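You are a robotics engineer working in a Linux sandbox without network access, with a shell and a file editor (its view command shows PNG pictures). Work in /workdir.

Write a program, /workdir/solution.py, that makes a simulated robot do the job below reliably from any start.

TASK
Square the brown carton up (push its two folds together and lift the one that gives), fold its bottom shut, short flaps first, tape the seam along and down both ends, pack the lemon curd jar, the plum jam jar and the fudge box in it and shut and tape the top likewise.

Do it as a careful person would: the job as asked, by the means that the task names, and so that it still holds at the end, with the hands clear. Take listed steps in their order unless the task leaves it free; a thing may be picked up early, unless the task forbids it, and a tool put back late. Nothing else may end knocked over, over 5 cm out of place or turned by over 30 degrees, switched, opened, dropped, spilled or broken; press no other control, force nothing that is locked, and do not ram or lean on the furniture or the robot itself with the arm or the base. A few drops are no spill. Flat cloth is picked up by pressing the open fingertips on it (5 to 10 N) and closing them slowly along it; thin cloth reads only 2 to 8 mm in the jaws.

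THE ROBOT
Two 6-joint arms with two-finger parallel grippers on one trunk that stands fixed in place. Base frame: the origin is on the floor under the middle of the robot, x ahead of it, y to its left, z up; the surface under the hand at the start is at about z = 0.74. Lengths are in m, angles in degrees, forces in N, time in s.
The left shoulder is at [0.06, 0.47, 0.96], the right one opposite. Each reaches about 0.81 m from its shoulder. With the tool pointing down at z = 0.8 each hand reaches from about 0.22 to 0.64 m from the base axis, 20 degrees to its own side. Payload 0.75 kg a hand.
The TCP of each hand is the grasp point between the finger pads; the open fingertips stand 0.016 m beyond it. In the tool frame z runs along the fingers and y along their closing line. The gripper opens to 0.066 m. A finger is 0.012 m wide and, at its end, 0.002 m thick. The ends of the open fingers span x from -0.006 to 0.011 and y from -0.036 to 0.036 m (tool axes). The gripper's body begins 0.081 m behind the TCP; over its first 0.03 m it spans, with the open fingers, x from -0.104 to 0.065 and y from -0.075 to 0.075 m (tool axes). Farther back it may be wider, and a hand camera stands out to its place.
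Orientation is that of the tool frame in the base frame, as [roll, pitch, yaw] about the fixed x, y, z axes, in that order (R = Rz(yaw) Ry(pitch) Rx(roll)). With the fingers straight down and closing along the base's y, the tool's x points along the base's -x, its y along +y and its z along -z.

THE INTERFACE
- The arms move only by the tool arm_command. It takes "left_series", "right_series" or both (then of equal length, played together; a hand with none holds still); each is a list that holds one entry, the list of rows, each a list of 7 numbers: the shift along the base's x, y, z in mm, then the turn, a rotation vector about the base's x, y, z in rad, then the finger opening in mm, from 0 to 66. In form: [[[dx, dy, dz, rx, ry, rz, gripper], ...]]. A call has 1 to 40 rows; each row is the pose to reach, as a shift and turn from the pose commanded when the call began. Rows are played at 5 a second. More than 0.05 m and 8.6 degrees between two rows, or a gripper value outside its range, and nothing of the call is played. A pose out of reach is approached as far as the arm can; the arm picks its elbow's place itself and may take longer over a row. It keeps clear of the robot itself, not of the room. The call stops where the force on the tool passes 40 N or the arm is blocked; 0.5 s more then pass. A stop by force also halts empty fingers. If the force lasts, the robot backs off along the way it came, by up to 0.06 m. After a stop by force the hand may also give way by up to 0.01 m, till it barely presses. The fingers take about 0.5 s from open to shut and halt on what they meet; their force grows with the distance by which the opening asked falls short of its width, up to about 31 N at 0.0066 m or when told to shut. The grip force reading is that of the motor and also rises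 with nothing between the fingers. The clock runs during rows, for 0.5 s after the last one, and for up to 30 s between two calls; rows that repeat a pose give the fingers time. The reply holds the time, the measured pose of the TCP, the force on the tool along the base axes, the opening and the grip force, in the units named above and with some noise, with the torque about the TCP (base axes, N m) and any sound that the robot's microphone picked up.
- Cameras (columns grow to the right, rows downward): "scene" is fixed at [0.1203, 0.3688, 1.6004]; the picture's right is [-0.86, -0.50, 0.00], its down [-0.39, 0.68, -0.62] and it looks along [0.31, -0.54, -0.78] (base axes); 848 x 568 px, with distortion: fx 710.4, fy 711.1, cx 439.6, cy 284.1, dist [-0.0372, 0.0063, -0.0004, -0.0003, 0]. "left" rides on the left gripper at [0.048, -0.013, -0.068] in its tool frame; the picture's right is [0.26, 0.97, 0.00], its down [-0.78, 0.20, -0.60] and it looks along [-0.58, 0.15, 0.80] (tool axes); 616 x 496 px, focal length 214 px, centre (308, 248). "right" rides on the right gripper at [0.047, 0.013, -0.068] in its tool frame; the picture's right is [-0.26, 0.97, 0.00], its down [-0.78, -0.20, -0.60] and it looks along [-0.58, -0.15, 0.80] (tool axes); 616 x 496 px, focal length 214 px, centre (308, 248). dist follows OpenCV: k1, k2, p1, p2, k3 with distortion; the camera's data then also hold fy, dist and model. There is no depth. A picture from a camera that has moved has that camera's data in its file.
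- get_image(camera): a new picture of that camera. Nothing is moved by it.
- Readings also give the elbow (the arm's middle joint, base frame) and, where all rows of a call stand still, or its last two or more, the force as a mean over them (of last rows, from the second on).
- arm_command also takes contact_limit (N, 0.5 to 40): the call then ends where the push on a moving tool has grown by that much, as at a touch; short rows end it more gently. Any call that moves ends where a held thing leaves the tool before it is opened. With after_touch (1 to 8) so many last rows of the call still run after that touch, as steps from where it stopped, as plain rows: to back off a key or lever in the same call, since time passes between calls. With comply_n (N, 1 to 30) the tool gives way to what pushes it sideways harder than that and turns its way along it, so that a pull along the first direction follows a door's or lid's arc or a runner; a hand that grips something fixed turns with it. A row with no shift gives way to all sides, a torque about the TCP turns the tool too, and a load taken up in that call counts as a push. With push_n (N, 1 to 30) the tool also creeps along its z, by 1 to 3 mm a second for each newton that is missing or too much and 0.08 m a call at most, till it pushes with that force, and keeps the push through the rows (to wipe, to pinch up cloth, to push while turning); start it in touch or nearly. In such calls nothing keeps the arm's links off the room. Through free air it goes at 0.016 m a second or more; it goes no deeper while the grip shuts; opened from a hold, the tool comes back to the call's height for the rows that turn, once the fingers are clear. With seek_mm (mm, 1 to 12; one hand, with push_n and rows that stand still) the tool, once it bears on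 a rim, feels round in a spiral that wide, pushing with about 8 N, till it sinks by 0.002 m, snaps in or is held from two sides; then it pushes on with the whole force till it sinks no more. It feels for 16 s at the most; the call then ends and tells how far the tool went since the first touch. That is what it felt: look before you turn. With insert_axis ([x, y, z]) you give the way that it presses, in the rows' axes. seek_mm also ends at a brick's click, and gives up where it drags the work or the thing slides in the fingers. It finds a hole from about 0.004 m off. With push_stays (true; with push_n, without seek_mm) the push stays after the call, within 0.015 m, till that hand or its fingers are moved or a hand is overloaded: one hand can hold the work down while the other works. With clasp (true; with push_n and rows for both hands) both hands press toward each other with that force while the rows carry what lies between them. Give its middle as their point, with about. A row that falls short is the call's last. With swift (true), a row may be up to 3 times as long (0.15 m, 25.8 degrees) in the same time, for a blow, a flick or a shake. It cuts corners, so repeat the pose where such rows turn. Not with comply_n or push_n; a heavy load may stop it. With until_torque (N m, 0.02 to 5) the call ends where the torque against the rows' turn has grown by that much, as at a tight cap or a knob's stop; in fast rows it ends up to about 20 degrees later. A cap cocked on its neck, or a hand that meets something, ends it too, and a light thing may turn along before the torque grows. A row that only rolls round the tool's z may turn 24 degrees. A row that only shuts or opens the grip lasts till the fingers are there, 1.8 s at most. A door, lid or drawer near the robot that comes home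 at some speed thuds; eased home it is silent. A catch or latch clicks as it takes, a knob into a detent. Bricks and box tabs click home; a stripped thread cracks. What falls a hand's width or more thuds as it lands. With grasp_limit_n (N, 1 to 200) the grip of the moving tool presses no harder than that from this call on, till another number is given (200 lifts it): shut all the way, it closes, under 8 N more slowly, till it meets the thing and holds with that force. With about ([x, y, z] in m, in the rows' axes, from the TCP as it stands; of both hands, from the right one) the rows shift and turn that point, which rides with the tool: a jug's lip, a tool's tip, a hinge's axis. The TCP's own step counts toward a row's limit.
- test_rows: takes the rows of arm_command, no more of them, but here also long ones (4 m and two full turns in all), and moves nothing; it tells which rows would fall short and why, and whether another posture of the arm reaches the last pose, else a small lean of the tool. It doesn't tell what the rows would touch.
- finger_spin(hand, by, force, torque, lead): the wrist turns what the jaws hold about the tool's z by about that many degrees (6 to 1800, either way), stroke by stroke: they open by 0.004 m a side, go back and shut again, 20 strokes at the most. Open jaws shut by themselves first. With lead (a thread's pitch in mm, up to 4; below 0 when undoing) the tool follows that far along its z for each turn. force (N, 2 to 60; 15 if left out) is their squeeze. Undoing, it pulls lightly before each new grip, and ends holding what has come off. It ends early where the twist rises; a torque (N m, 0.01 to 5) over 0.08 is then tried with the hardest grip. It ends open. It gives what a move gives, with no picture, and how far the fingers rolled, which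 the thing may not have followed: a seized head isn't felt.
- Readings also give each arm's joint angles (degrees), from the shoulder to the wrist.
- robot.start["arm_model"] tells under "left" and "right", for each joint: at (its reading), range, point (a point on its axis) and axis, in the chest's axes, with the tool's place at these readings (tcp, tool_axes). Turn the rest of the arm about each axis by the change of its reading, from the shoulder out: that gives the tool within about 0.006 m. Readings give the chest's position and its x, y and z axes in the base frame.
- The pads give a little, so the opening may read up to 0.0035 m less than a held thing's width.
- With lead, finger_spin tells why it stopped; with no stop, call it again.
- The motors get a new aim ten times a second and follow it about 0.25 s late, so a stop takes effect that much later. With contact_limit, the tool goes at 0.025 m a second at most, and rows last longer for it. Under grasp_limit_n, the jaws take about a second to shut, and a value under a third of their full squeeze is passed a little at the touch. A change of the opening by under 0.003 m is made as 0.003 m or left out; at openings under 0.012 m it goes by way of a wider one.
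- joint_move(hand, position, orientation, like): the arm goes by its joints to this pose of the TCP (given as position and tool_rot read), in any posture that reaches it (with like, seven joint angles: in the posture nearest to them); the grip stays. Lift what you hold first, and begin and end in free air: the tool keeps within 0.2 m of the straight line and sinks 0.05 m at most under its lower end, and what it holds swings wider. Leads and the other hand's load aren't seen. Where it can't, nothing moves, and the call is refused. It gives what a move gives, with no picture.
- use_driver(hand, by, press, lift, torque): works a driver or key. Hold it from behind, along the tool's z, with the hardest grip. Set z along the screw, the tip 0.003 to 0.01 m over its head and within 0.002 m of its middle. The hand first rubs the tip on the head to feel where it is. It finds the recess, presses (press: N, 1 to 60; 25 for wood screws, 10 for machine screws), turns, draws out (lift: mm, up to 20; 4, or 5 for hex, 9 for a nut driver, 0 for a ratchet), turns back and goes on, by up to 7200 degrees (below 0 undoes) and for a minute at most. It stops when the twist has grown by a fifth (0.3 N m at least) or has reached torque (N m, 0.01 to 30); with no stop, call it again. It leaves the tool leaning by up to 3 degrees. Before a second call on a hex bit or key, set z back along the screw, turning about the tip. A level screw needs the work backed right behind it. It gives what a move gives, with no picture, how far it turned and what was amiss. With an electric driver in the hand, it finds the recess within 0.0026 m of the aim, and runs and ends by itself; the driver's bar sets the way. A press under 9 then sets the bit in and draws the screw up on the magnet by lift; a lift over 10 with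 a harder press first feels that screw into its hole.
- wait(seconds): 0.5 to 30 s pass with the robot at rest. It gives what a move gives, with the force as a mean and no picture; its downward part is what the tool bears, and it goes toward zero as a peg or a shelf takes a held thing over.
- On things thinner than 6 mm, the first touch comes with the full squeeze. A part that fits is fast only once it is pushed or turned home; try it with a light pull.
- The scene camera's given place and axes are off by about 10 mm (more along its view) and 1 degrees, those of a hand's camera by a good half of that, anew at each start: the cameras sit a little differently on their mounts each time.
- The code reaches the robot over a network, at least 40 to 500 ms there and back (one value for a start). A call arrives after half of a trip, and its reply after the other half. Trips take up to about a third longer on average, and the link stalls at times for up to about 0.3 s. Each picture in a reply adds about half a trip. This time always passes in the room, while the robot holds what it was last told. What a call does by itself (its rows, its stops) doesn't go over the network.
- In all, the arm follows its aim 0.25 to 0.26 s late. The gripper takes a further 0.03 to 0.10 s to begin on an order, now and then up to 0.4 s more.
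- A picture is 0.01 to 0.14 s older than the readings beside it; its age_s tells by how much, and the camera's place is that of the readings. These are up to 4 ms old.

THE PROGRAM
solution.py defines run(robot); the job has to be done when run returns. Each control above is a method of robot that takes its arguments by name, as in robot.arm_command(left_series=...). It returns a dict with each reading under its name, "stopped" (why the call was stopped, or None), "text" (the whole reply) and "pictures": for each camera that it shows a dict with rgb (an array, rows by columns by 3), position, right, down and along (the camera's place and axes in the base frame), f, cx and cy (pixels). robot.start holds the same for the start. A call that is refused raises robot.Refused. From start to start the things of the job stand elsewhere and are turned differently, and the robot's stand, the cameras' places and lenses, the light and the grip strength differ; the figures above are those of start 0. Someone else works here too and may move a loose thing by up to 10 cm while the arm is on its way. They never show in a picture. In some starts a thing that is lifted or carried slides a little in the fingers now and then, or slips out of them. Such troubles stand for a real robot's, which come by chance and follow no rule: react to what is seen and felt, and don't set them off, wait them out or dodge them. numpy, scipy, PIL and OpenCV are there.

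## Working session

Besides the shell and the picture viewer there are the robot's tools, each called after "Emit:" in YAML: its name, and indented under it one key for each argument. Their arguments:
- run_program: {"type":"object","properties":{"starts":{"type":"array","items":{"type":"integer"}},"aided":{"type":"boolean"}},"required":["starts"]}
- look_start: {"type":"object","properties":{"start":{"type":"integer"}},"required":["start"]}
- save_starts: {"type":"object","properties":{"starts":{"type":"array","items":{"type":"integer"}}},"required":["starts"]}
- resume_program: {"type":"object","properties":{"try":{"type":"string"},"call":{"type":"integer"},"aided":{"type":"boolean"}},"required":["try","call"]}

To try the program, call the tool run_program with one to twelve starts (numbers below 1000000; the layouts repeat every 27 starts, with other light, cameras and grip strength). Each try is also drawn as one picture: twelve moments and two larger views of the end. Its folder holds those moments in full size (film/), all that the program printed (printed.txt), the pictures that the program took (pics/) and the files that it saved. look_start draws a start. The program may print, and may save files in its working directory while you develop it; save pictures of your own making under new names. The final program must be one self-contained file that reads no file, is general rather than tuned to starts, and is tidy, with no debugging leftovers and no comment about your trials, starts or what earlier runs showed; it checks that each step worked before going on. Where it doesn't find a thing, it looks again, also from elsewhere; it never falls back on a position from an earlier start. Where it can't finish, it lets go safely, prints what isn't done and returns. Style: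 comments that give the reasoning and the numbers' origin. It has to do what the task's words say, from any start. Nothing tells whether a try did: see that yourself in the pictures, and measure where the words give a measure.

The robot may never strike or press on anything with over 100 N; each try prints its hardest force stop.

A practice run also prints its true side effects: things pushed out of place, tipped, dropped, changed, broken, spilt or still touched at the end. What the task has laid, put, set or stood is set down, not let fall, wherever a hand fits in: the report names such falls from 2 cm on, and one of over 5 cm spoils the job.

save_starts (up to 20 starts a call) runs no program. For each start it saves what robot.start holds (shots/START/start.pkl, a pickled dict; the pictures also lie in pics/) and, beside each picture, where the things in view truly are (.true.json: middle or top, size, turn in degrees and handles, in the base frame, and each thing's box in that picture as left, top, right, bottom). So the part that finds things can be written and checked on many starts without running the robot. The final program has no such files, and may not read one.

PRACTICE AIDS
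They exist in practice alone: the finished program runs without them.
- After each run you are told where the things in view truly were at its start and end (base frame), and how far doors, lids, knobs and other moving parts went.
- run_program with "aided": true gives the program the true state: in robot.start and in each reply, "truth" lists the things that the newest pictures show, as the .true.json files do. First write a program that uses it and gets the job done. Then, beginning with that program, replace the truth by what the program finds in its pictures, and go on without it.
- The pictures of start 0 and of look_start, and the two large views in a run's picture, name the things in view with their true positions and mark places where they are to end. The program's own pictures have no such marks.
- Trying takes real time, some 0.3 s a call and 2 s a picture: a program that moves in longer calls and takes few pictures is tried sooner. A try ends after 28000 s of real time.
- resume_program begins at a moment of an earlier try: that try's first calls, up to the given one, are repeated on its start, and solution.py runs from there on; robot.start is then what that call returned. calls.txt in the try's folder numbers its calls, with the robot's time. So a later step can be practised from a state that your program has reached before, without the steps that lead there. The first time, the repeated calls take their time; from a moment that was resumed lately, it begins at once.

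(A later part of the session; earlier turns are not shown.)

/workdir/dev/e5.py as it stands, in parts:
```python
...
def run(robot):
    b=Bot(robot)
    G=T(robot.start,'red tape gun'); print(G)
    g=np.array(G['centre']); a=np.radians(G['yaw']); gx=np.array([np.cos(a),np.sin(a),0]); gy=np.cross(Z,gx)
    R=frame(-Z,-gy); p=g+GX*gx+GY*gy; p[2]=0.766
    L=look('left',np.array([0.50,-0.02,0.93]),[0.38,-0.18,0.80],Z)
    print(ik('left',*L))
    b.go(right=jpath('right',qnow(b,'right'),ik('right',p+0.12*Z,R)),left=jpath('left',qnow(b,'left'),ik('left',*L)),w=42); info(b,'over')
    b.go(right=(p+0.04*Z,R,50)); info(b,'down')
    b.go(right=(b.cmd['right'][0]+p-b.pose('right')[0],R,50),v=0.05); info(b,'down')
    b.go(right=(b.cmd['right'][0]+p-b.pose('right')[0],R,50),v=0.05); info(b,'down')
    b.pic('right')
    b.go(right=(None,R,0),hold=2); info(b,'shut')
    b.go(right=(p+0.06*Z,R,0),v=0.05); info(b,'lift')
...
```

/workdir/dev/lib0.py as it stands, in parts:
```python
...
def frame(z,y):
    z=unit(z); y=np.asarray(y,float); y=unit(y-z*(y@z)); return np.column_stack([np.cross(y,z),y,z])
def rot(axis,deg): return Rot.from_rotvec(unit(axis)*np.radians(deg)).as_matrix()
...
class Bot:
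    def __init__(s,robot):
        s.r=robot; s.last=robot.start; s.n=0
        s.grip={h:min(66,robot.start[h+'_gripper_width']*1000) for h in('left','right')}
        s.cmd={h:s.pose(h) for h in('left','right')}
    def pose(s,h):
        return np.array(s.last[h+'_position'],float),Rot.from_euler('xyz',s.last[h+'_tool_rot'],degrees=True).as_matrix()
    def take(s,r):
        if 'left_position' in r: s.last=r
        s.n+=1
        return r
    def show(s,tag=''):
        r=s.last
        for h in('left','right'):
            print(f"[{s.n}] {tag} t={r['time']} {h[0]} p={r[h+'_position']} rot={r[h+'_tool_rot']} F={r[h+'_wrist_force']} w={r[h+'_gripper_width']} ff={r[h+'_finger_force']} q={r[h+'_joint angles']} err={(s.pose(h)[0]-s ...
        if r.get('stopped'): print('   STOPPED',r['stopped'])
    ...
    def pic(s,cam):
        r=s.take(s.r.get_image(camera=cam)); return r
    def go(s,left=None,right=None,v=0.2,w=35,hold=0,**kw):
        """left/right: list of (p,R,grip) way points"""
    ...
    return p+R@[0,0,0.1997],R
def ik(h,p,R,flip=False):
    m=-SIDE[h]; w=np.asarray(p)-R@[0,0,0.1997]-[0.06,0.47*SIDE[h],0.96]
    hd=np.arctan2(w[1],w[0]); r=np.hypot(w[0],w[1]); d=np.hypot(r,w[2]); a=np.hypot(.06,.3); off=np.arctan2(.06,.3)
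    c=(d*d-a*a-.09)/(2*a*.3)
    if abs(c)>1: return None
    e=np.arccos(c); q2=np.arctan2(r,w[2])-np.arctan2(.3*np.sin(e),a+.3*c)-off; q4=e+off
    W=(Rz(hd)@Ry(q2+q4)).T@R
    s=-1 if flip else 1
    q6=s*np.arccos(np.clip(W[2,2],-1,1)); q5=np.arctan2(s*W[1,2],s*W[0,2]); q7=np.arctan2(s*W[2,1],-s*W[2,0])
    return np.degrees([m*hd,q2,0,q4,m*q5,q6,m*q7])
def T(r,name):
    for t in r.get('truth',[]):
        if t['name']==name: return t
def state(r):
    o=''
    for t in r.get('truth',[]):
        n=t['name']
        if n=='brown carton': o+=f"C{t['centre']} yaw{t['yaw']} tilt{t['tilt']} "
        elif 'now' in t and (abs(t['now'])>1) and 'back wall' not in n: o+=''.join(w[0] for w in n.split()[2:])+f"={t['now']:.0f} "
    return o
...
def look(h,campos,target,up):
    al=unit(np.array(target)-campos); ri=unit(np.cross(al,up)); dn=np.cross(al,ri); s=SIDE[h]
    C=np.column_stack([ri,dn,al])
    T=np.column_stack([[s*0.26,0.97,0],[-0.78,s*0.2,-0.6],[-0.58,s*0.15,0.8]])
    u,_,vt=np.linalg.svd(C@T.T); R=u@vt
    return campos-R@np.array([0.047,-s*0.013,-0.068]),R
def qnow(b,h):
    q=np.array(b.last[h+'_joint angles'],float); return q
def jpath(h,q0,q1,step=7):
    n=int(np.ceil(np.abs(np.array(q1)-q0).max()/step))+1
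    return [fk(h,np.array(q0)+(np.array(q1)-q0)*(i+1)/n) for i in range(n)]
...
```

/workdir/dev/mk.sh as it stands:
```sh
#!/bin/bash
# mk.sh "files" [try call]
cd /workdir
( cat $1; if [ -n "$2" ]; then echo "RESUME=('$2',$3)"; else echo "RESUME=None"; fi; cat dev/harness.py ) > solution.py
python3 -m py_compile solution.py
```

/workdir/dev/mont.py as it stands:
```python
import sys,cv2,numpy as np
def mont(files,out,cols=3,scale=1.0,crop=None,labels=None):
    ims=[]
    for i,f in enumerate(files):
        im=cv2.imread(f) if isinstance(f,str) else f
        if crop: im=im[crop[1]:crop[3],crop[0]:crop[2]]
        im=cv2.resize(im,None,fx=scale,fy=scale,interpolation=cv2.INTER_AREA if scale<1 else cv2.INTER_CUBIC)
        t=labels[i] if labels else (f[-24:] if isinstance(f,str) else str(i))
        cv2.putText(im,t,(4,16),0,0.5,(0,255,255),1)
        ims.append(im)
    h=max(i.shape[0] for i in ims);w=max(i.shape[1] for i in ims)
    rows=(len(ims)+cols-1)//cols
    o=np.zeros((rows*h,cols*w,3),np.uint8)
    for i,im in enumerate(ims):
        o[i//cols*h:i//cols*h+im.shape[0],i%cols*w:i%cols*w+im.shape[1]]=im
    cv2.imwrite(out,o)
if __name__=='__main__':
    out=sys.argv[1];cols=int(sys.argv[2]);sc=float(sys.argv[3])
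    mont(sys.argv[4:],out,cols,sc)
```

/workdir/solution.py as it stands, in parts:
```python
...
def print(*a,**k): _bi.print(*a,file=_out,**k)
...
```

Emit:
run_program:
  starts: [24]
  aided: true

```text
start 24: the program ran to its end; ended at 0 s after 0 calls; force stops 0; side effects: none; picture: runs/012_start24/film.png
truly, at the start (base frame, m): brown carton middle [0.366, -0.131, 0.742], turned -92.0 degrees; lemon curd jar middle [0.314, 0.168, 0.772], turned 81.0 degrees; brown carton inside top [0.324, -0.13, 0.818], turned -92.0 degrees; plum jam jar middle [0.59, -0.029, 0.772], turned 49.0 degrees; fudge box middle [0.463, 0.082, 0.757], turned 105.0 degrees; brown carton back wall middle [0.36, -0.281, 0.751], turned to 178.0 degrees (shut 90.0, open 0.0); brown carton left wall middle [0.367, -0.101, 0.748], turned to 2.0 degrees (shut 90.0, open 0.0); brown carton front top flap middle [0.452, -0.134, 0.742], turned to 0.0 degrees (shut 90.0, open 0.0); brown carton back top flap middle [0.446, -0.284, 0.751], turned to 0.0 degrees (shut 90.0, open 0.0); brown carton left top flap middle [0.449, -0.104, 0.748], turned to 0.0 degrees (shut 90.0, open 0.0); brown carton front bottom flap middle [0.279, -0.128, 0.742], turned to 0.0 degrees (shut 90.0, open 0.0); brown carton back bottom flap middle [0.274, -0.278, 0.751], turned to 0.0 degrees (shut 90.0, open 0.0); brown carton left bottom flap middle [0.284, -0.098, 0.748], turned to 0.0 degrees (shut 90.0, open 0.0); red tape gun middle [0.46, -0.494, 0.769], turned 10.0 degrees; carton leaflet middle [0.781, -0.137, 0.873], turned -97.0 degrees
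truly, at the end (base frame, m): brown carton middle [0.366, -0.131, 0.742], turned -92.0 degrees; lemon curd jar middle [0.314, 0.168, 0.772], turned 81.0 degrees; brown carton inside top [0.324, -0.13, 0.818], turned -92.0 degrees; plum jam jar middle [0.59, -0.029, 0.772], turned 49.0 degrees; fudge box middle [0.463, 0.082, 0.757], turned 105.0 degrees; brown carton back wall middle [0.36, -0.281, 0.751], turned to 178.0 degrees (shut 90.0, open 0.0); brown carton left wall middle [0.367, -0.101, 0.748], turned to 2.0 degrees (shut 90.0, open 0.0); brown carton front top flap middle [0.452, -0.134, 0.742], turned to 0.0 degrees (shut 90.0, open 0.0); brown carton back top flap middle [0.446, -0.284, 0.751], turned to 0.0 degrees (shut 90.0, open 0.0); brown carton left top flap middle [0.449, -0.104, 0.748], turned to 0.0 degrees (shut 90.0, open 0.0); brown carton front bottom flap middle [0.279, -0.128, 0.742], turned to 0.0 degrees (shut 90.0, open 0.0); brown carton back bottom flap middle [0.274, -0.278, 0.751], turned to 0.0 degrees (shut 90.0, open 0.0); brown carton left bottom flap middle [0.284, -0.098, 0.748], turned to 0.0 degrees (shut 90.0, open 0.0); red tape gun middle [0.46, -0.494, 0.769], turned 10.0 degrees; carton leaflet middle [0.781, -0.137, 0.873], turned -97.0 degrees
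truly, parts that move: brown carton back wall turns from 90 (shut) to 0 (open) degrees: 178 at the start, 178 to 178 on the way, 178 at the end; brown carton left wall turns from 90 (shut) to 0 (open) degrees: 2 at the start, 2 to 2 on the way, 2 at the end; brown carton front top flap turns from 90 (shut) to 0 (open) degrees: 0 at the start, 0 to 0 on the way, 0 at the end; brown carton back top flap turns from 90 (shut) to 0 (open) degrees: 0 at the start, 0 to 0 on the way, 0 at the end; brown carton left top flap turns from 90 (shut) to 0 (open) degrees: 0 at the start, 0 to 0 on the way, 0 at the end; brown carton front bottom flap turns from 90 (shut) to 0 (open) degrees: 0 at the start, 0 to 0 on the way, 0 at the end; brown carton back bottom flap turns from 90 (shut) to 0 (open) degrees: 0 at the start, 0 to 0 on the way, 0 at the end; brown carton left bottom flap turns from 90 (shut) to 0 (open) degrees: 0 at the start, 0 to 0 on the way, 0 at the end
 recent call last):
  File "solution.py", line 228, in run
    try: _run(REC)
         ~~~~^^^^^
  File "solution.py", line 154, in run
    b.go(right=jpath('right',qnow(b,'right'),ik('right',p+0.12*Z,R)),left=jpath('left',qnow(b,'left'),ik('left',*L)),w=42); info(b,'over')
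                                                                          ~~~~~^^^^^^^^^^^^^^^^^^^^^^^^^^^^^^^^^^^^^
  File "solution.py", line 129, in jpath
    n=int(np.ceil(np.abs(np.array(q1)-q0).max()/step))+1
                         ~~~~~~~~~~~~^~~
TypeError: unsupported operand type(s) for -: 'NoneType' and 'float'
```

```bash
cd /workdir; cat > dev/see.sh <<'E'
#!/bin/bash
# see.sh cols scale : print out.txt of newest run (live part) and montage of its pictures
cd /workdir; d=$(ls -d runs/* | tail -1); echo $d
if grep -q "live from here" $d/out.txt; then sed -n '/live from here/,$p' $d/out.txt; else cat $d/out.txt; fi
f=$(ls $d/pics/*.png | grep -v /000_); [ -n "$f" ] && python3 dev/mont.py v/a.png ${1:-3} ${2:-1} $f
E
chmod +x dev/see.sh; dev/see.sh 3 0.75
```

```text
runs/012_start24
{'name': 'red tape gun', 'centre': [0.46, -0.494, 0.769], 'size': [0.307, 0.125, 0.058], 'yaw': 10.0, 'tilt': 0, 'foot_top_z': [0.74, 0.798], 'handles': [[0.371, -0.527, 0.769]]}
None
Traceback (most recent call last):
  File "solution.py", line 228, in run
    try: _run(REC)
         ~~~~^^^^^
  File "solution.py", line 154, in run
    b.go(right=jpath('right',qnow(b,'right'),ik('right',p+0.12*Z,R)),left=jpath('left',qnow(b,'left'),ik('left',*L)),w=42); info(b,'over')
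                                                                          ~~~~~^^^^^^^^^^^^^^^^^^^^^^^^^^^^^^^^^^^^^
  File "solution.py", line 129, in jpath
    n=int(np.ceil(np.abs(np.array(q1)-q0).max()/step))+1
                         ~~~~~~~~~~~~^~~
TypeError: unsupported operand type(s) for -: 'NoneType' and 'float'
```

View /workdir/v/a.png

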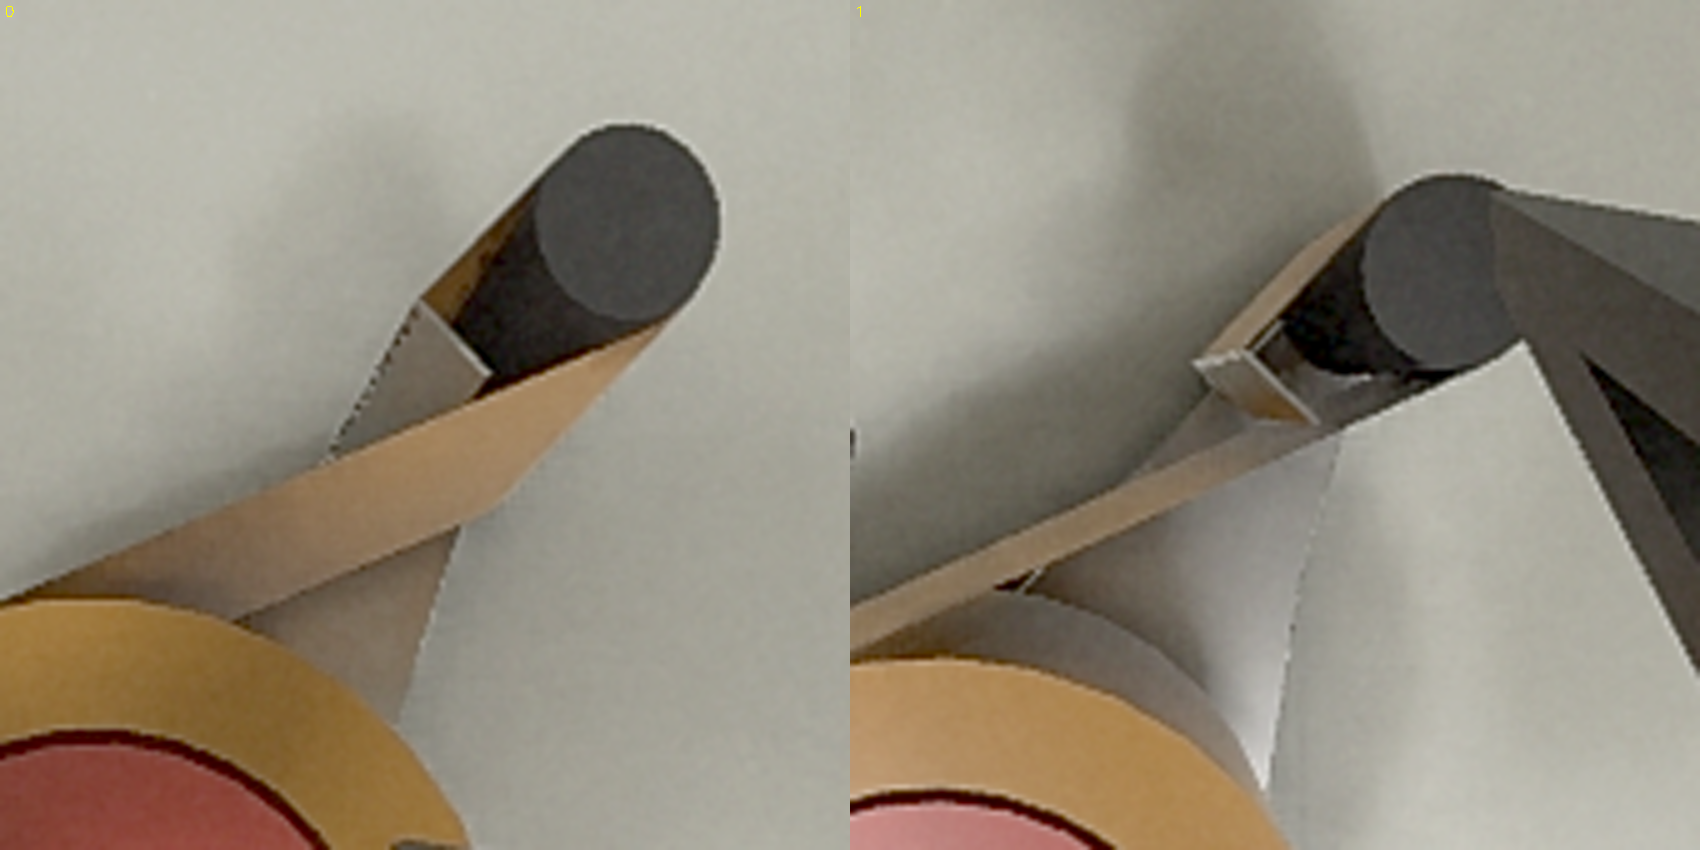

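```bash
cd /workdir; cat > dev/mock.py <<'E'
"""mock.py start : dry-run solution.py kinematically (perfect tracking), checks limits"""
import sys,pickle,os,numpy as np,json,importlib.util,io
from scipy.spatial.transform import Rotation as Rot
sys.path.insert(0,'/workdir/dev'); import lib0
LO=np.array([-175,-104,-1,2,-175,-105,-175]);HI=np.array([175,70,1,178,175,126,175])
class Refused(Exception): pass
class Mock:
    Refused=Refused
    def __init__(s,start):
        s.start=start; s.cur=dict(start); s.n=0; s.t=0
        s.P={h:(np.array(start[h+'_position']),Rot.from_euler('xyz',start[h+'_tool_rot'],degrees=True).as_matrix()) for h in('left','right')}
        s.q={h:np.array(start[h+'_joint angles'],float) for h in s.P}
    def rep(s):
        r=dict(s.cur); r['stopped']=None; r['text']=''; r['time']=round(s.t,1); return r
    def arm_command(s,**kw):
        s.n+=1
        for h in s.P:
            if h+'_series' not in kw: continue
            rows=np.array(kw[h+'_series'][0]); p0,R0=s.P[h]; pp,Rp=p0,R0; bad=set()
            assert 1<=len(rows)<=40
            for r in rows:
                p=p0+r[:3]/1000; R=Rot.from_rotvec(r[3:6]).as_matrix()@R0
                d=Rot.from_matrix(Rp.T@R); a=np.degrees(d.magnitude())
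                if np.linalg.norm(p-pp)>0.0501 or a>8.61: bad.add(f'step {np.linalg.norm(p-pp):.3f} {a:.1f}')
                c=[lib0.ik(h,p,R,f) for f in(0,1)]
                if c[0] is None: bad.add('reach')
                else:
                    un=[s.q[h]+(q-s.q[h]+180)%360-180 for q in c]
                    q=min(un,key=lambda q:np.abs(q-s.q[h]).max())
                    if np.abs(q-s.q[h]).max()>35: bad.add(f'jump {np.abs(q-s.q[h]).max():.0f}')
                    for i in np.nonzero((q<LO)|(q>HI))[0]: bad.add(f'q{i+1} limit')
                    if q[3]<35: bad.add('stretched')
                    s.q[h]=q
                pp,Rp=p,R
            s.P[h]=(p,R); s.cur[h+'_position']=list(p); s.cur[h+'_tool_rot']=list(Rot.from_matrix(R).as_euler('xyz',degrees=True)); s.cur[h+'_joint angles']=list(np.round(s.q[h]).astype(int).tolist()); s.cur[h+'_gripper_width']=rows[-1,6]/1000
            if bad: print('MOCK call',s.n,h,bad,np.round(s.q[h]),file=sys.stderr)
        s.t+=0.5+0.2*len(rows)
        return s.rep()
    def get_image(s,camera): s.n+=1; return dict(stopped=None,text='',pictures={camera:s.start['pictures'][camera]},truth=s.start['truth'])
    def wait(s,seconds): s.n+=1; s.t+=seconds; return s.rep()
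if __name__=='__main__':
    st=sys.argv[1]; start=pickle.load(open(f'/workdir/shots/{st}/start.pkl','rb')); L={}
    for c in('scene','left','right'):
        for t in json.load(open(f'/workdir/shots/{st}/pics/000_{c}.true.json'))['things']: L[t['name']]=t
    start['truth']=list(L.values())
    os.makedirs('/tmp/mock',exist_ok=True); os.chdir('/tmp/mock')
    src=open('/workdir/solution.py').read(); g={}
    import re; src=re.sub(r'\nRESUME=.*','\nRESUME=None',src)
    exec(compile(src,'solution.py','exec'),g); m=Mock(start); g['run'](m); print('mock done',m.n,'calls',round(m.t),'s')
E
sed -i 's/np.array(\[0.50,-0.02,0.93\]),\[0.38,-0.18,0.80\]/np.array([0.50,0.03,0.90]),[0.38,-0.18,0.80]/' dev/e5.py
./dev/mk.sh "dev/lib0.py dev/e5.py"; python3 dev/mock.py 24; head -3 /tmp/mock/out.txt
python3 - <<'E'
import sys; sys.path.insert(0,'/workdir/dev')
from lib0 import *
for cp in ([0.5,0.03,0.9],[0.45,0.05,0.9],[0.42,0.02,0.88],[0.4,0.0,0.88]):
  for up in (Z,-Z):
    L=look('left',np.array(cp),[0.38,-0.18,0.8],up); print(cp,L[0],L[1][:,2],ik('left',*L))
E
```

```text
 recent call last):
  File "solution.py", line 228, in run
    try: _run(REC)
         ~~~~^^^^^
  File "solution.py", line 154, in run
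    b.go(right=jpath('right',qnow(b,'right'),ik('right',p+0.12*Z,R)),left=jpath('left',qnow(b,'left'),ik('left',*L)),w=42); info(b,'over')
                                                                          ~~~~~^^^^^^^^^^^^^^^^^^^^^^^^^^^^^^^^^^^^^
  File "solution.py", line 129, in jpath
    n=int(np.ceil(np.abs(np.array(q1)-q0).max()/step))+1
                         ~~~~~~~~~~~~^~~
TypeError: unsupported operand type(s) for -: 'NoneType' and 'float'

mock done 0 calls 0 s
{'name': 'red tape gun', 'centre': [0.46, -0.494, 0.769], 'size': [0.307, 0.125, 0.058], 'yaw': 10.0, 'tilt': 0, 'foot_top_z': [0.74, 0.798], 'handles': [[0.371, -0.527, 0.769]], 'box': [49, 145, 214, 273]}
None
Traceback (most recent call last):
[0.5, 0.03, 0.9] [ 0.4608 -0.0374  0.8695] [-0.4803 -0.8416  0.2469] None
[0.5, 0.03, 0.9] [ 0.4625 -0.0369  0.8665] [-0.2543 -0.444  -0.8592] None
[0.45, 0.05, 0.9] [ 0.4268 -0.0243  0.8694] [-0.2818 -0.9277  0.2449] [ 36.1514  67.3579   0.      64.361  113.3708  85.6599  30.2596]
[0.45, 0.05, 0.9] [ 0.4283 -0.0235  0.8664] [-0.1489 -0.4876 -0.8602] [ 44.8615  50.3051   0.      52.6559  29.867   64.8315 -86.8024]
[0.42, 0.02, 0.88] [ 0.404  -0.0568  0.851 ] [-0.1886 -0.9457  0.2646] [ 41.5238  68.5789   0.      67.36   122.6125  81.509   22.6972]
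[0.42, 0.02, 0.88] [ 0.4054 -0.0559  0.8479] [-0.1039 -0.517  -0.8497] [ 49.0955  51.1261   0.      55.1256  29.895   56.7986 -79.8202]
[0.4, 0.0, 0.88] [ 0.3909 -0.0766  0.8477] [-0.1071 -0.9687  0.2237] [ 45.0742  66.1469   0.      71.9923 128.4659  76.0771  17.7098]
[0.4, 0.0, 0.88] [ 0.3922 -0.0755  0.8447] [-0.0547 -0.488  -0.8711] [ 52.5509  52.4126   0.      52.4151  24.3532  55.5792 -68.9377]
```

```bash
cd /workdir; sed -i 's/np.array(\[0.50,0.03,0.90\]),\[0.38,-0.18,0.80\],Z/np.array([0.44,0.03,0.90]),[0.38,-0.18,0.88],-Z/' dev/e5.py
./dev/mk.sh "dev/lib0.py dev/e5.py"; python3 dev/mock.py 24; head -3 /tmp/mock/out.txt
```

```text
mock done 27 calls 34 s
{'name': 'red tape gun', 'centre': [0.46, -0.494, 0.769], 'size': [0.307, 0.125, 0.058], 'yaw': 10.0, 'tilt': 0, 'foot_top_z': [0.74, 0.798], 'handles': [[0.371, -0.527, 0.769]], 'box': [49, 145, 214, 273]}
[  43.4379   48.0595    0.       59.704    51.079    57.9652 -100.1568]
[2] over t=9.4 r: p=[ 414 -520  886] e=[0 0 0] F=[0 1 0] w=66  C[0.366, -0.131, 0.742] yaw-92.0 tilt0 lw=2 MOCK call 11 right {'q7 limit'} [ 25.  -2.   0. 141. 154.  52. 177.]
MOCK call 14 right {'q7 limit'} [ 25.   8.   0. 143. 157.  63. 171.]
MOCK call 21 right {'q5 limit'} [ 49.  18.   0. 146. 184.  74. 159.]
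MOCK call 22 right {'q5 limit'} [ 61.  18.   0. 144. 196.  73. 155.]
MOCK call 24 right {'q5 limit'} [ 61.   8.   0. 144. 198.  63. 152.]
MOCK call 26 right {'q5 limit'} [ 61.  -3.   0. 142. 200.  51. 147.]
```

```bash
cd /workdir; python3 - <<'E'
s=open('dev/lib0.py').read()
s=s.replace("def ik(h,p,R,flip=False):\n","def ik(h,p,R,flip=None):\n    if flip is None:\n        q=ik(h,p,R,False)\n        return q if q is None or abs(q[4])<=90 else ik(h,p,R,True)\n")
open('dev/lib0.py','w').write(s)
E
./dev/mk.sh "dev/lib0.py dev/e5.py"; python3 dev/mock.py 24
```

```text
mock done 28 calls 40 s
```

Emit:
run_program:
  starts: [24]
  aided: true

```text
start 24: the program ran to its end; ended at 52 s after 28 calls; force stops 0; side effects: gift gun is still touched; picture: runs/013_start24/film.png
truly, at the start (base frame, m): brown carton middle [0.366, -0.131, 0.742], turned -92.0 degrees; lemon curd jar middle [0.314, 0.168, 0.772], turned 81.0 degrees; brown carton inside top [0.324, -0.13, 0.818], turned -92.0 degrees; plum jam jar middle [0.59, -0.029, 0.772], turned 49.0 degrees; fudge box middle [0.463, 0.082, 0.757], turned 105.0 degrees; brown carton back wall middle [0.36, -0.281, 0.751], turned to 178.0 degrees (shut 90.0, open 0.0); brown carton left wall middle [0.367, -0.101, 0.748], turned to 2.0 degrees (shut 90.0, open 0.0); brown carton front top flap middle [0.452, -0.134, 0.742], turned to 0.0 degrees (shut 90.0, open 0.0); brown carton back top flap middle [0.446, -0.284, 0.751], turned to 0.0 degrees (shut 90.0, open 0.0); brown carton left top flap middle [0.449, -0.104, 0.748], turned to 0.0 degrees (shut 90.0, open 0.0); brown carton front bottom flap middle [0.279, -0.128, 0.742], turned to 0.0 degrees (shut 90.0, open 0.0); brown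 carton back bottom flap middle [0.274, -0.278, 0.751], turned to 0.0 degrees (shut 90.0, open 0.0); brown carton left bottom flap middle [0.284, -0.098, 0.748], turned to 0.0 degrees (shut 90.0, open 0.0); red tape gun middle [0.46, -0.494, 0.769], turned 10.0 degrees; carton leaflet middle [0.781, -0.137, 0.873], turned -97.0 degrees
truly, at the end (base frame, m): lemon curd jar middle [0.314, 0.168, 0.772], turned 81.0 degrees; brown carton inside top [0.324, -0.13, 0.818], turned -92.0 degrees; plum jam jar middle [0.59, -0.029, 0.772], turned 49.0 degrees; fudge box middle [0.463, 0.082, 0.757], turned 105.0 degrees; red tape gun middle [0.337, -0.108, 0.975], turned 15.0 degrees; brown carton left top flap middle [0.449, -0.104, 0.748], turned to 0.3 degrees (shut 90.0, open 0.0); brown carton left wall middle [0.367, -0.101, 0.748], turned to 2.0 degrees (shut 90.0, open 0.0); brown carton front top flap middle [0.452, -0.134, 0.742], turned to 0.0 degrees (shut 90.0, open 0.0); brown carton left bottom flap middle [0.284, -0.098, 0.748], turned to 0.0 degrees (shut 90.0, open 0.0); brown carton front bottom flap middle [0.279, -0.128, 0.742], turned to 0.0 degrees (shut 90.0, open 0.0); brown carton back top flap middle [0.446, -0.284, 0.751], turned to 0.0 degrees (shut 90.0, open 0.0); brown carton back wall middle [0.36, -0.281, 0.751], turned to 178.0 degrees (shut 90.0, open 0.0); brown carton back bottom flap middle [0.274, -0.278, 0.751], turned to 0.0 degrees (shut 90.0, open 0.0); carton leaflet middle [0.781, -0.137, 0.873], turned -97.0 degrees
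truly, parts that move: brown carton back wall turns from 90 (shut) to 0 (open) degrees: 178 at the start, 178 to 178 on the way, 178 at the end; brown carton left wall turns from 90 (shut) to 0 (open) degrees: 2 at the start, 2 to 2 on the way, 2 at the end; brown carton front top flap turns from 90 (shut) to 0 (open) degrees: 0 at the start, 0 to 0 on the way, 0 at the end; brown carton back top flap turns from 90 (shut) to 0 (open) degrees: 0 at the start, 0 to 0 on the way, 0 at the end; brown carton left top flap turns from 90 (shut) to 0 (open) degrees: 0 at the start, 0 to 0.3 on the way, 0.3 at the end; brown carton front bottom flap turns from 90 (shut) to 0 (open) degrees: 0 at the start, 0 to 0 on the way, 0 at the end; brown carton back bottom flap turns from 90 (shut) to 0 (open) degrees: 0 at the start, 0 to 0 on the way, 0 at the end; brown carton left bottom flap turns from 90 (shut) to 0 (open) degrees: 0 at the start, 0 to 0 on the way, 0 at the end
```

```bash
cd /workdir; dev/see.sh 3 0.75
```

```text
runs/013_start24
{'name': 'red tape gun', 'centre': [0.46, -0.494, 0.769], 'size': [0.307, 0.125, 0.058], 'yaw': 10.0, 'tilt': 0, 'foot_top_z': [0.74, 0.798], 'handles': [[0.371, -0.527, 0.769]]}
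[  43.4379   48.0595    0.       59.704    51.079    57.9652 -100.1568]
[2] over t=10.1 r: p=[ 412 -517  884] e=[-2  3 -2] F=[ 8 -1 -2] w=66  C[0.366, -0.131, 0.742] yaw-92.0 tilt0 lw=2 
     roller [ 606. -515.  877.] M [0.0, 0.17, 0.03] q [-7.0, 9.9, 0.0, 112.6, -1.2, 59.7, 163.4] ff 0.2 gun est [ 458. -491.  882.] {'centre': [0.46, -0.494, 0.769], 'yaw': 10.0, 'tilt': 0, 'size': [0.307, 0.125, 0.058], 'handles': [[0.371, -0.527, 0.769]]}
[3] down t=11.3 r: p=[ 413 -517  813] e=[-1  2  7] F=[0 1 3] w=50  C[0.366, -0.131, 0.742] yaw-92.0 tilt0 lw=2 
     roller [ 607. -515.  809.] M [0.07, 0.07, -0.06] q [-7.1, 18.1, 0.0, 117.5, -1.4, 45.4, 163.6] ff 0.1 gun est [ 459. -491.  811.] {'centre': [0.46, -0.494, 0.769], 'yaw': 10.0, 'tilt': 0, 'size': [0.307, 0.125, 0.058], 'handles': [[0.371, -0.527, 0.769]]}
[4] down t=13.1 r: p=[ 415 -520  765] e=[0 2 6] F=[ 1 -1  4] w=50  C[0.366, -0.131, 0.742] yaw-92.0 tilt0 lw=2 
     roller [ 608. -519.  761.] M [0.04, 0.15, -0.06] q [-7.5, 25.3, 0.0, 117.9, -1.7, 37.7, 163.6] ff 0.0 gun est [ 461. -494.  764.] {'centre': [0.46, -0.494, 0.769], 'yaw': 10.0, 'tilt': 0, 'size': [0.307, 0.125, 0.058], 'handles': [[0.371, -0.527, 0.769]]}
[5] down t=14.1 r: p=[ 413 -520  765] e=[-1  1  5] F=[1 0 2] w=50  C[0.366, -0.131, 0.742] yaw-92.0 tilt0 lw=2 
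     roller [ 607. -519.  760.] M [0.04, 0.17, -0.04] q [-7.5, 25.4, 0.0, 118.2, -1.7, 37.6, 163.6] ff 0.0 gun est [ 459. -494.  763.] {'centre': [0.46, -0.494, 0.769], 'yaw': 10.0, 'tilt': 0, 'size': [0.307, 0.125, 0.058], 'handles': [[0.371, -0.527, 0.769]]}
[7] shut t=16.3 r: p=[ 413 -520  765] e=[-1  1  5] F=[ 2 -1  4] w=22  C[0.366, -0.131, 0.742] yaw-92.0 tilt0 lw=2 rw=2 
     roller [ 607. -521.  760.] M [0.16, 0.25, -0.09] q [-7.5, 25.4, 0.0, 118.2, -1.7, 37.6, 164.3] ff 20.8 gun est [ 459. -495.  763.] {'centre': [0.46, -0.493, 0.769], 'yaw': 10.0, 'tilt': 0, 'size': [0.307, 0.125, 0.058], 'handles': [[0.371, -0.526, 0.769]]}
[8] lift t=18.5 r: p=[ 406 -518  818] e=[-8  1 -8] F=[ 2  1 -9] w=22  C[0.366, -0.131, 0.742] yaw-92.0 tilt0 lw=2 rw=2 
     roller [ 599. -517.  807.] M [-0.16, 0.0, 0.05] q [-7.4, 17.5, 0.0, 117.1, -1.3, 48.5, 163.5] ff 20.5 gun est [ 452. -493.  815.] {'centre': [0.453, -0.49, 0.807], 'yaw': 12.0, 'tilt': 17, 'size': [0.307, 0.125, 0.058], 'handles': [[0.37, -0.527, 0.835]]}
[9] lift t=20.8 r: p=[ 411 -519 1005] e=[ -3   0 -11] F=[ 2 -1 -7] w=22  C[0.366, -0.131, 0.742] yaw-92.0 tilt0 lw=2 rw=2 
     roller [ 604. -519.  993.] M [-0.18, 0.11, 0.0] q [-7.5, 2.2, 0.0, 97.9, -1.0, 83.3, 162.8] ff 19.6 gun est [ 457. -494. 1002.] {'centre': [0.449, -0.501, 0.965], 'yaw': 4.0, 'tilt': 54, 'size': [0.307, 0.125, 0.058], 'handles': [[0.397, -0.522, 1.042]]}
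[ 24.7366  -1.7441   0.     140.9317 -26.0026 -52.1835  -3.3491]
[12] upright t=33.0 r: p=[ 428 -225 1024] e=[  3   1 -11] F=[ 5  3 -8] w=22  C[0.366, -0.131, 0.742] yaw-92.0 tilt0 lw=2 rw=2 
     roller [ 444. -249.  832.] M [-0.08, 0.37, -0.05] q [24.0, -0.3, 0.0, 140.3, -28.6, -51.5, -0.1] ff 19.6 gun est [ 450. -248.  981.] {'centre': [0.457, -0.198, 0.978], 'yaw': 31.0, 'tilt': 128, 'size': [0.307, 0.125, 0.058], 'handles': [[0.388, -0.222, 1.039]]}
[15] down 0.03 t=36.0 r: p=[ 425 -225  984] e=[-1  0  0] F=[1 0 0] w=22  lw=2 
     roller [ 445. -248.  793.] M [-0.16, 0.34, 0.05] q [24.0, 8.0, 0.0, 142.6, -25.3, -62.1, -6.5] ff 19.7 gun est [ 448. -248.  943.] {'centre': [0.452, -0.197, 0.939], 'yaw': 32.0, 'tilt': 128, 'size': [0.307, 0.125, 0.058], 'handles': [[0.384, -0.221, 1.0]]}
[16] down 0.015 t=37.2 r: p=[ 424 -225  970] e=[-1  1  0] F=[2 0 1] w=22  lw=2 
     roller [ 444. -247.  778.] M [-0.15, 0.34, 0.09] q [24.0, 11.3, 0.0, 142.8, -24.7, -65.4, -8.1] ff 19.5 gun est [ 448. -247.  928.] {'centre': [0.451, -0.196, 0.925], 'yaw': 32.0, 'tilt': 129, 'size': [0.307, 0.125, 0.058], 'handles': [[0.383, -0.221, 0.986]]}
[17] down 0.0 t=38.5 r: p=[ 425 -224  954] e=[-1  1 -1] F=[1 1 0] w=22  lw=2 
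     roller [ 444. -247.  763.] M [-0.18, 0.33, 0.06] q [24.0, 14.8, 0.0, 142.8, -24.1, -68.5, -9.6] ff 19.5 gun est [ 448. -247.  912.] {'centre': [0.451, -0.195, 0.909], 'yaw': 33.0, 'tilt': 129, 'size': [0.307, 0.125, 0.058], 'handles': [[0.383, -0.221, 0.971]]}
[18] down -0.015 t=39.8 r: p=[ 424 -225  940] e=[-1  1  0] F=[0 0 0] w=22  lw=2 
     roller [ 443. -247.  748.] M [-0.19, 0.39, 0.04] q [24.0, 18.2, 0.0, 142.9, -23.6, -71.6, -11.0] ff 20.2 gun est [ 447. -248.  898.] {'centre': [0.45, -0.195, 0.894], 'yaw': 33.0, 'tilt': 129, 'size': [0.307, 0.125, 0.058], 'handles': [[0.382, -0.221, 0.956]]}
[20] along 0.03 t=41.7 r: p=[ 404 -204  935] e=[-1  0 -5] F=[ 3  1 -5] w=22  lw=2 
     roller [ 421. -228.  743.] M [-0.17, 0.39, 0.1] q [30.6, 18.2, 0.0, 144.6, -16.5, -72.0, -13.6] ff 20.1 gun est [ 426. -227.  893.] {'centre': [0.428, -0.175, 0.89], 'yaw': 33.0, 'tilt': 128, 'size': [0.307, 0.125, 0.058], 'handles': [[0.361, -0.2, 0.953]]}
[21] along 0.06 t=43.1 r: p=[ 383 -184  932] e=[ 0 -1 -7] F=[ 4  0 -9] w=22  lw=2 
     roller [ 400. -208.  741.] M [-0.11, 0.31, 0.06] q [37.6, 18.1, 0.0, 145.8, -9.0, -72.3, -16.1] ff 19.7 gun est [ 405. -207.  891.] {'centre': [0.406, -0.155, 0.888], 'yaw': 33.0, 'tilt': 128, 'size': [0.307, 0.125, 0.058], 'handles': [[0.339, -0.18, 0.951]]}
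[22] along 0.1 t=44.8 r: p=[ 354 -155  932] e=[-1  0 -7] F=[ 2  1 -7] w=22  lw=2 
     roller [ 372. -180.  741.] M [-0.08, 0.29, 0.09] q [47.6, 18.0, 0.0, 146.1, 1.5, -72.4, -19.2] ff 20.5 gun est [ 377. -178.  891.] {'centre': [0.377, -0.127, 0.889], 'yaw': 33.0, 'tilt': 128, 'size': [0.307, 0.125, 0.058], 'handles': [[0.309, -0.152, 0.951]]}
[23] along 0.15 t=46.6 r: p=[ 318 -122  936] e=[-2 -3 -4] F=[-2 -4 -2] w=22  lw=2 
     roller [ 338. -147.  744.] M [0.06, 0.13, 0.06] q [59.6, 17.9, 0.0, 145.2, 14.1, -72.2, -23.1] ff 19.6 gun est [ 341. -146.  894.] {'centre': [0.34, -0.095, 0.894], 'yaw': 33.0, 'tilt': 129, 'size': [0.307, 0.125, 0.058], 'handles': [[0.272, -0.12, 0.955]]}
[25] up t=49.0 r: p=[ 319 -122  970] e=[ -1  -3 -15] F=[  1   0 -13] w=22  lw=2 
     roller [ 336. -151.  779.] M [0.07, 0.18, 0.04] q [59.6, 8.6, 0.0, 145.0, 15.6, -61.7, -26.1] ff 20.2 gun est [ 341. -146.  928.] {'centre': [0.339, -0.101, 0.927], 'yaw': 26.0, 'tilt': 122, 'size': [0.307, 0.125, 0.058], 'handles': [[0.274, -0.116, 0.994]]}
[27] up t=51.4 r: p=[ 319 -121 1018] e=[ -1  -2 -16] F=[  0   1 -11] w=22  lw=2 
     roller [ 335. -150.  828.] M [0.01, 0.18, 0.04] q [59.6, -1.8, 0.0, 143.0, 17.8, -49.6, -30.4] ff 20.1 gun est [ 341. -145.  977.] {'centre': [0.337, -0.108, 0.975], 'yaw': 15.0, 'tilt': 113, 'size': [0.307, 0.125, 0.058], 'handles': [[0.277, -0.11, 1.048]]}
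```

View /workdir/v/a.png

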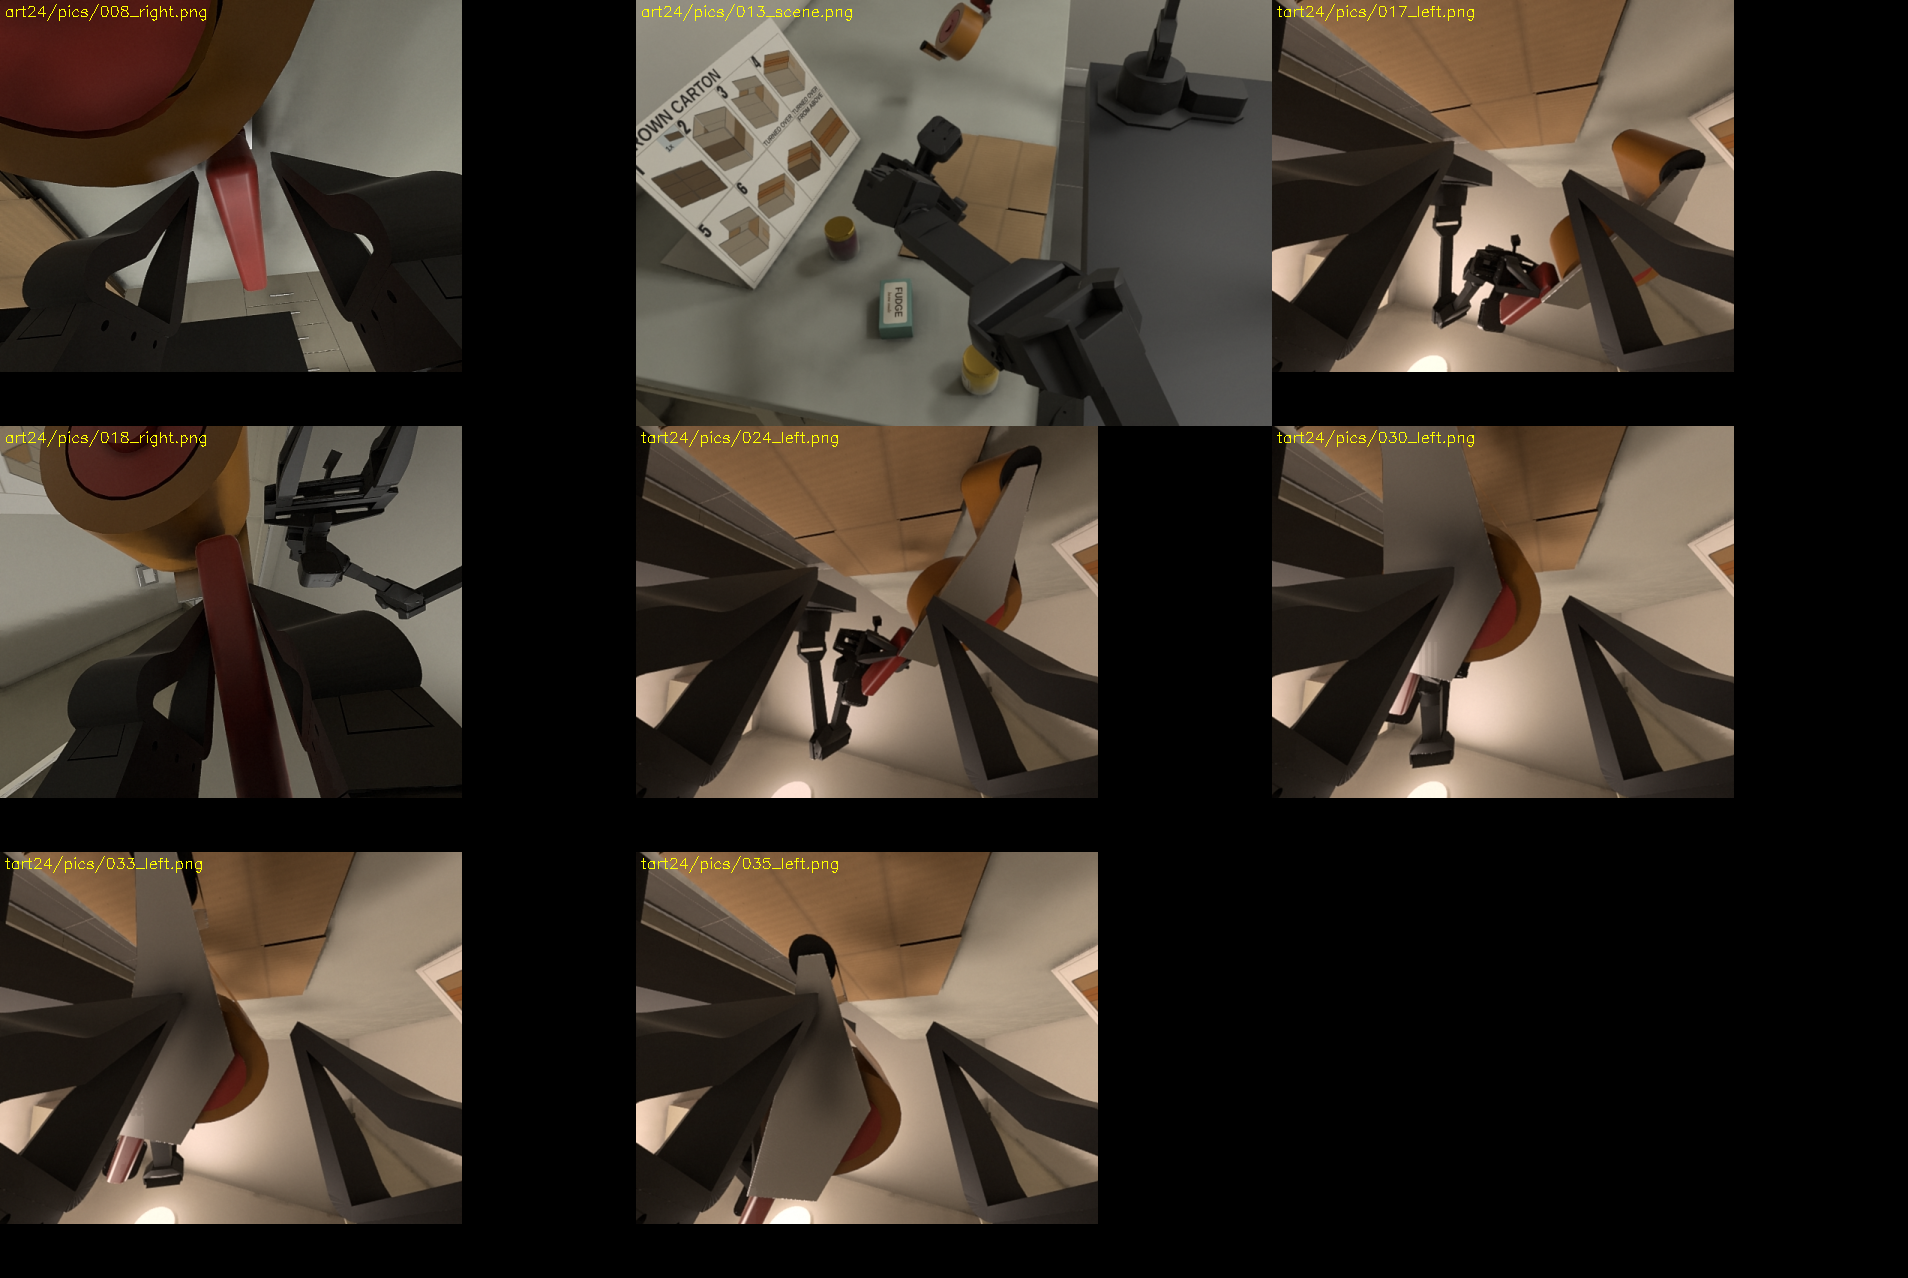

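```bash
cd /workdir; cat >> dev/lib0.py <<'E'
from scipy.optimize import least_squares
def gun_truth(b,guess):
    t=T(b.last,'red tape gun')
    if t is None: return None
    c=np.array(t['centre']); hd=np.array(t['handles'][0])
    def res(v):
        G=Rot.from_rotvec(v).as_matrix()@guess
        yaw=np.degrees(np.arctan2(G[1,0],G[0,0])); w=np.hypot(G[0,0],G[1,0])
        return np.r_[(c+G@[-0.093,-0.0174,0]-hd)*1000*2,np.degrees(np.arccos(G[2,2]))-t['tilt'],w*((yaw-t['yaw']+180)%360-180),v*0.5]
    v=least_squares(res,np.zeros(3)).x
    return c,Rot.from_rotvec(v).as_matrix()@guess
E
cat > dev/e5.py <<'E'
GX=-0.050; GY=-0.0174
RG=np.array([0.141,-0.050,0])
class Gun: pass
gun=Gun(); gun.R=rot([0,1,0],-54)@np.diag([1,-1,-1.]); gun.p=gun.R@[-GX,-GY,0]
def gunR(s,lean):
    gx=-Z*np.cos(np.radians(lean))-s*np.sin(np.radians(lean)); gz=np.cross(Z,s)
    return np.column_stack([gx,np.cross(gz,gx),gz])
def gunpose(P,s,lean):
    G=gunR(s,lean); R=G@gun.R.T; return P-G@RG-R@gun.p,R
def info(b,tag,cal=False):
    r=b.last; p,R=b.pose('right'); g=gun_truth(b,R@gun.R)
    o=f"[{b.n}] {tag} t={r['time']} e={np.round((p-b.cmd['right'][0])*1000)} er={np.round(Rot.from_matrix(R@b.cmd['right'][1].T).as_rotvec(degrees=True))} F={np.round(r['right_wrist_force'])} M={r['right_moment']} w={r['right_gripper_width']*1000:.1f} ff={r['right_finger_force']} roller est {np.round((p+R@(gun.p+gun.R@RG))*1000)}"
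    if g:
        c,G=g; o+=f" true {np.round((c+G@RG)*1000)} slip {np.round(Rot.from_matrix((R@gun.R).T@G).as_rotvec(degrees=True))}"
        if cal: gun.R=R.T@G; gun.p=R.T@(c-p); o+=f' CAL {gun.p} {Rot.from_matrix(gun.R@np.diag([1,-1,-1.])).as_rotvec(degrees=True)}'
    extra=[l for l in r['text'].split('\n') if l and not l.startswith(("left","right","time","chest","stops so far"))]
    print(o,state(r),*extra)
    for t in b.last.get('truth',[]):
        if 'tape' in t['name'] and t['name']!='red tape gun': print('      ',t)
def fetch(b):
    G=T(b.last,'red tape gun')
    g=np.array(G['centre']); a=np.radians(G['yaw']); gx=np.array([np.cos(a),np.sin(a),0]); gy=np.cross(Z,gx)
    R=frame(-Z,-gy); p=g+GX*gx+GY*gy; p[2]=0.766
    b.go(right=jpath('right',qnow(b,'right'),ik('right',p+0.12*Z,R)),w=42)
    b.go(right=(p+0.04*Z,R,50))
    for i in range(2): b.go(right=(b.cmd['right'][0]+p-b.pose('right')[0],R,50),v=0.05)
    b.go(right=(None,R,0),hold=2); b.pic('right'); info(b,'shut')
    b.go(right=[(p+0.19*(np.sin(a)*Z+(1-np.cos(a))*gx),R) for a in np.radians([15,30,45,56])]+[(p+0.08*gx+0.28*Z,R)],v=0.1); info(b,'lift')
    b.take(b.r.wait(seconds=1)); info(b,'lift')
def run(robot):
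    b=Bot(robot)
    fetch(b)
    L=look('left',np.array([0.37,-0.03,0.87]),[0.37,-0.25,0.85],-Z)
    s=np.array([-1.,0,0]); P=np.array([0.46,-0.27,0.7515+0.0125])
    A=gunpose(P+0.08*Z,s,20); print(ik('right',*A))
    b.go(right=jpath('right',ik('right',*b.cmd['right']),ik('right',*A)),left=jpath('left',qnow(b,'left'),ik('left',*L)),w=42)
    b.pic('left'); b.pic('right'); b.take(b.r.wait(seconds=0.5)); info(b,'upright',True)
    for d in (0.03,0.015,0.0,-0.015):
        b.go(right=gunpose(P+d*Z,s,20),v=0.05); info(b,f'down {d}')
    b.pic('left')
    for x in (0.03,0.06,0.1,0.15):
        b.go(right=gunpose(P+d*Z+x*s,s,20),v=0.05); info(b,f'along {x}')
    b.pic('left')
    b.go(right=gunpose(P+0.03*Z+x*s,s,20),v=0.05); info(b,f'up')
    b.pic('left')
    b.go(right=gunpose(P+0.08*Z+x*s,s,20),v=0.05); info(b,f'up')
    b.pic('left')
E
./dev/mk.sh "dev/lib0.py dev/e5.py"; python3 dev/mock.py 24;  tail -3 /tmp/mock/out.txt
```

```text
mock done 26 calls 45 s
[21] along 0.15 t=41.6 e=[0. 0. 0.] er=[-0. -0.  0.] F=[-0.  1. -0.] M=[0.01, -0.03, -0.03] w=0.0 ff=0.0 roller est [ 310. -270.  749.] true [ 607. -519.  769.] slip [-83. -48.  62.] C[0.366, -0.131, 0.742] yaw-92.0 tilt0 lw=2 
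[23] up t=43.1 e=[0. 0. 0.] er=[-0. -0.  0.] F=[-0.  1. -0.] M=[0.01, -0.03, -0.03] w=0.0 ff=0.0 roller est [ 310. -270.  794.] true [ 607. -519.  769.] slip [-83. -48.  62.] C[0.366, -0.131, 0.742] yaw-92.0 tilt0 lw=2 
[25] up t=44.6 e=[0. 0. 0.] er=[-0. -0.  0.] F=[-0.  1. -0.] M=[0.01, -0.03, -0.03] w=0.0 ff=0.0 roller est [ 310. -270.  844.] true [ 607. -519.  769.] slip [-83. -48.  62.] C[0.366, -0.131, 0.742] yaw-92.0 tilt0 lw=2 
```

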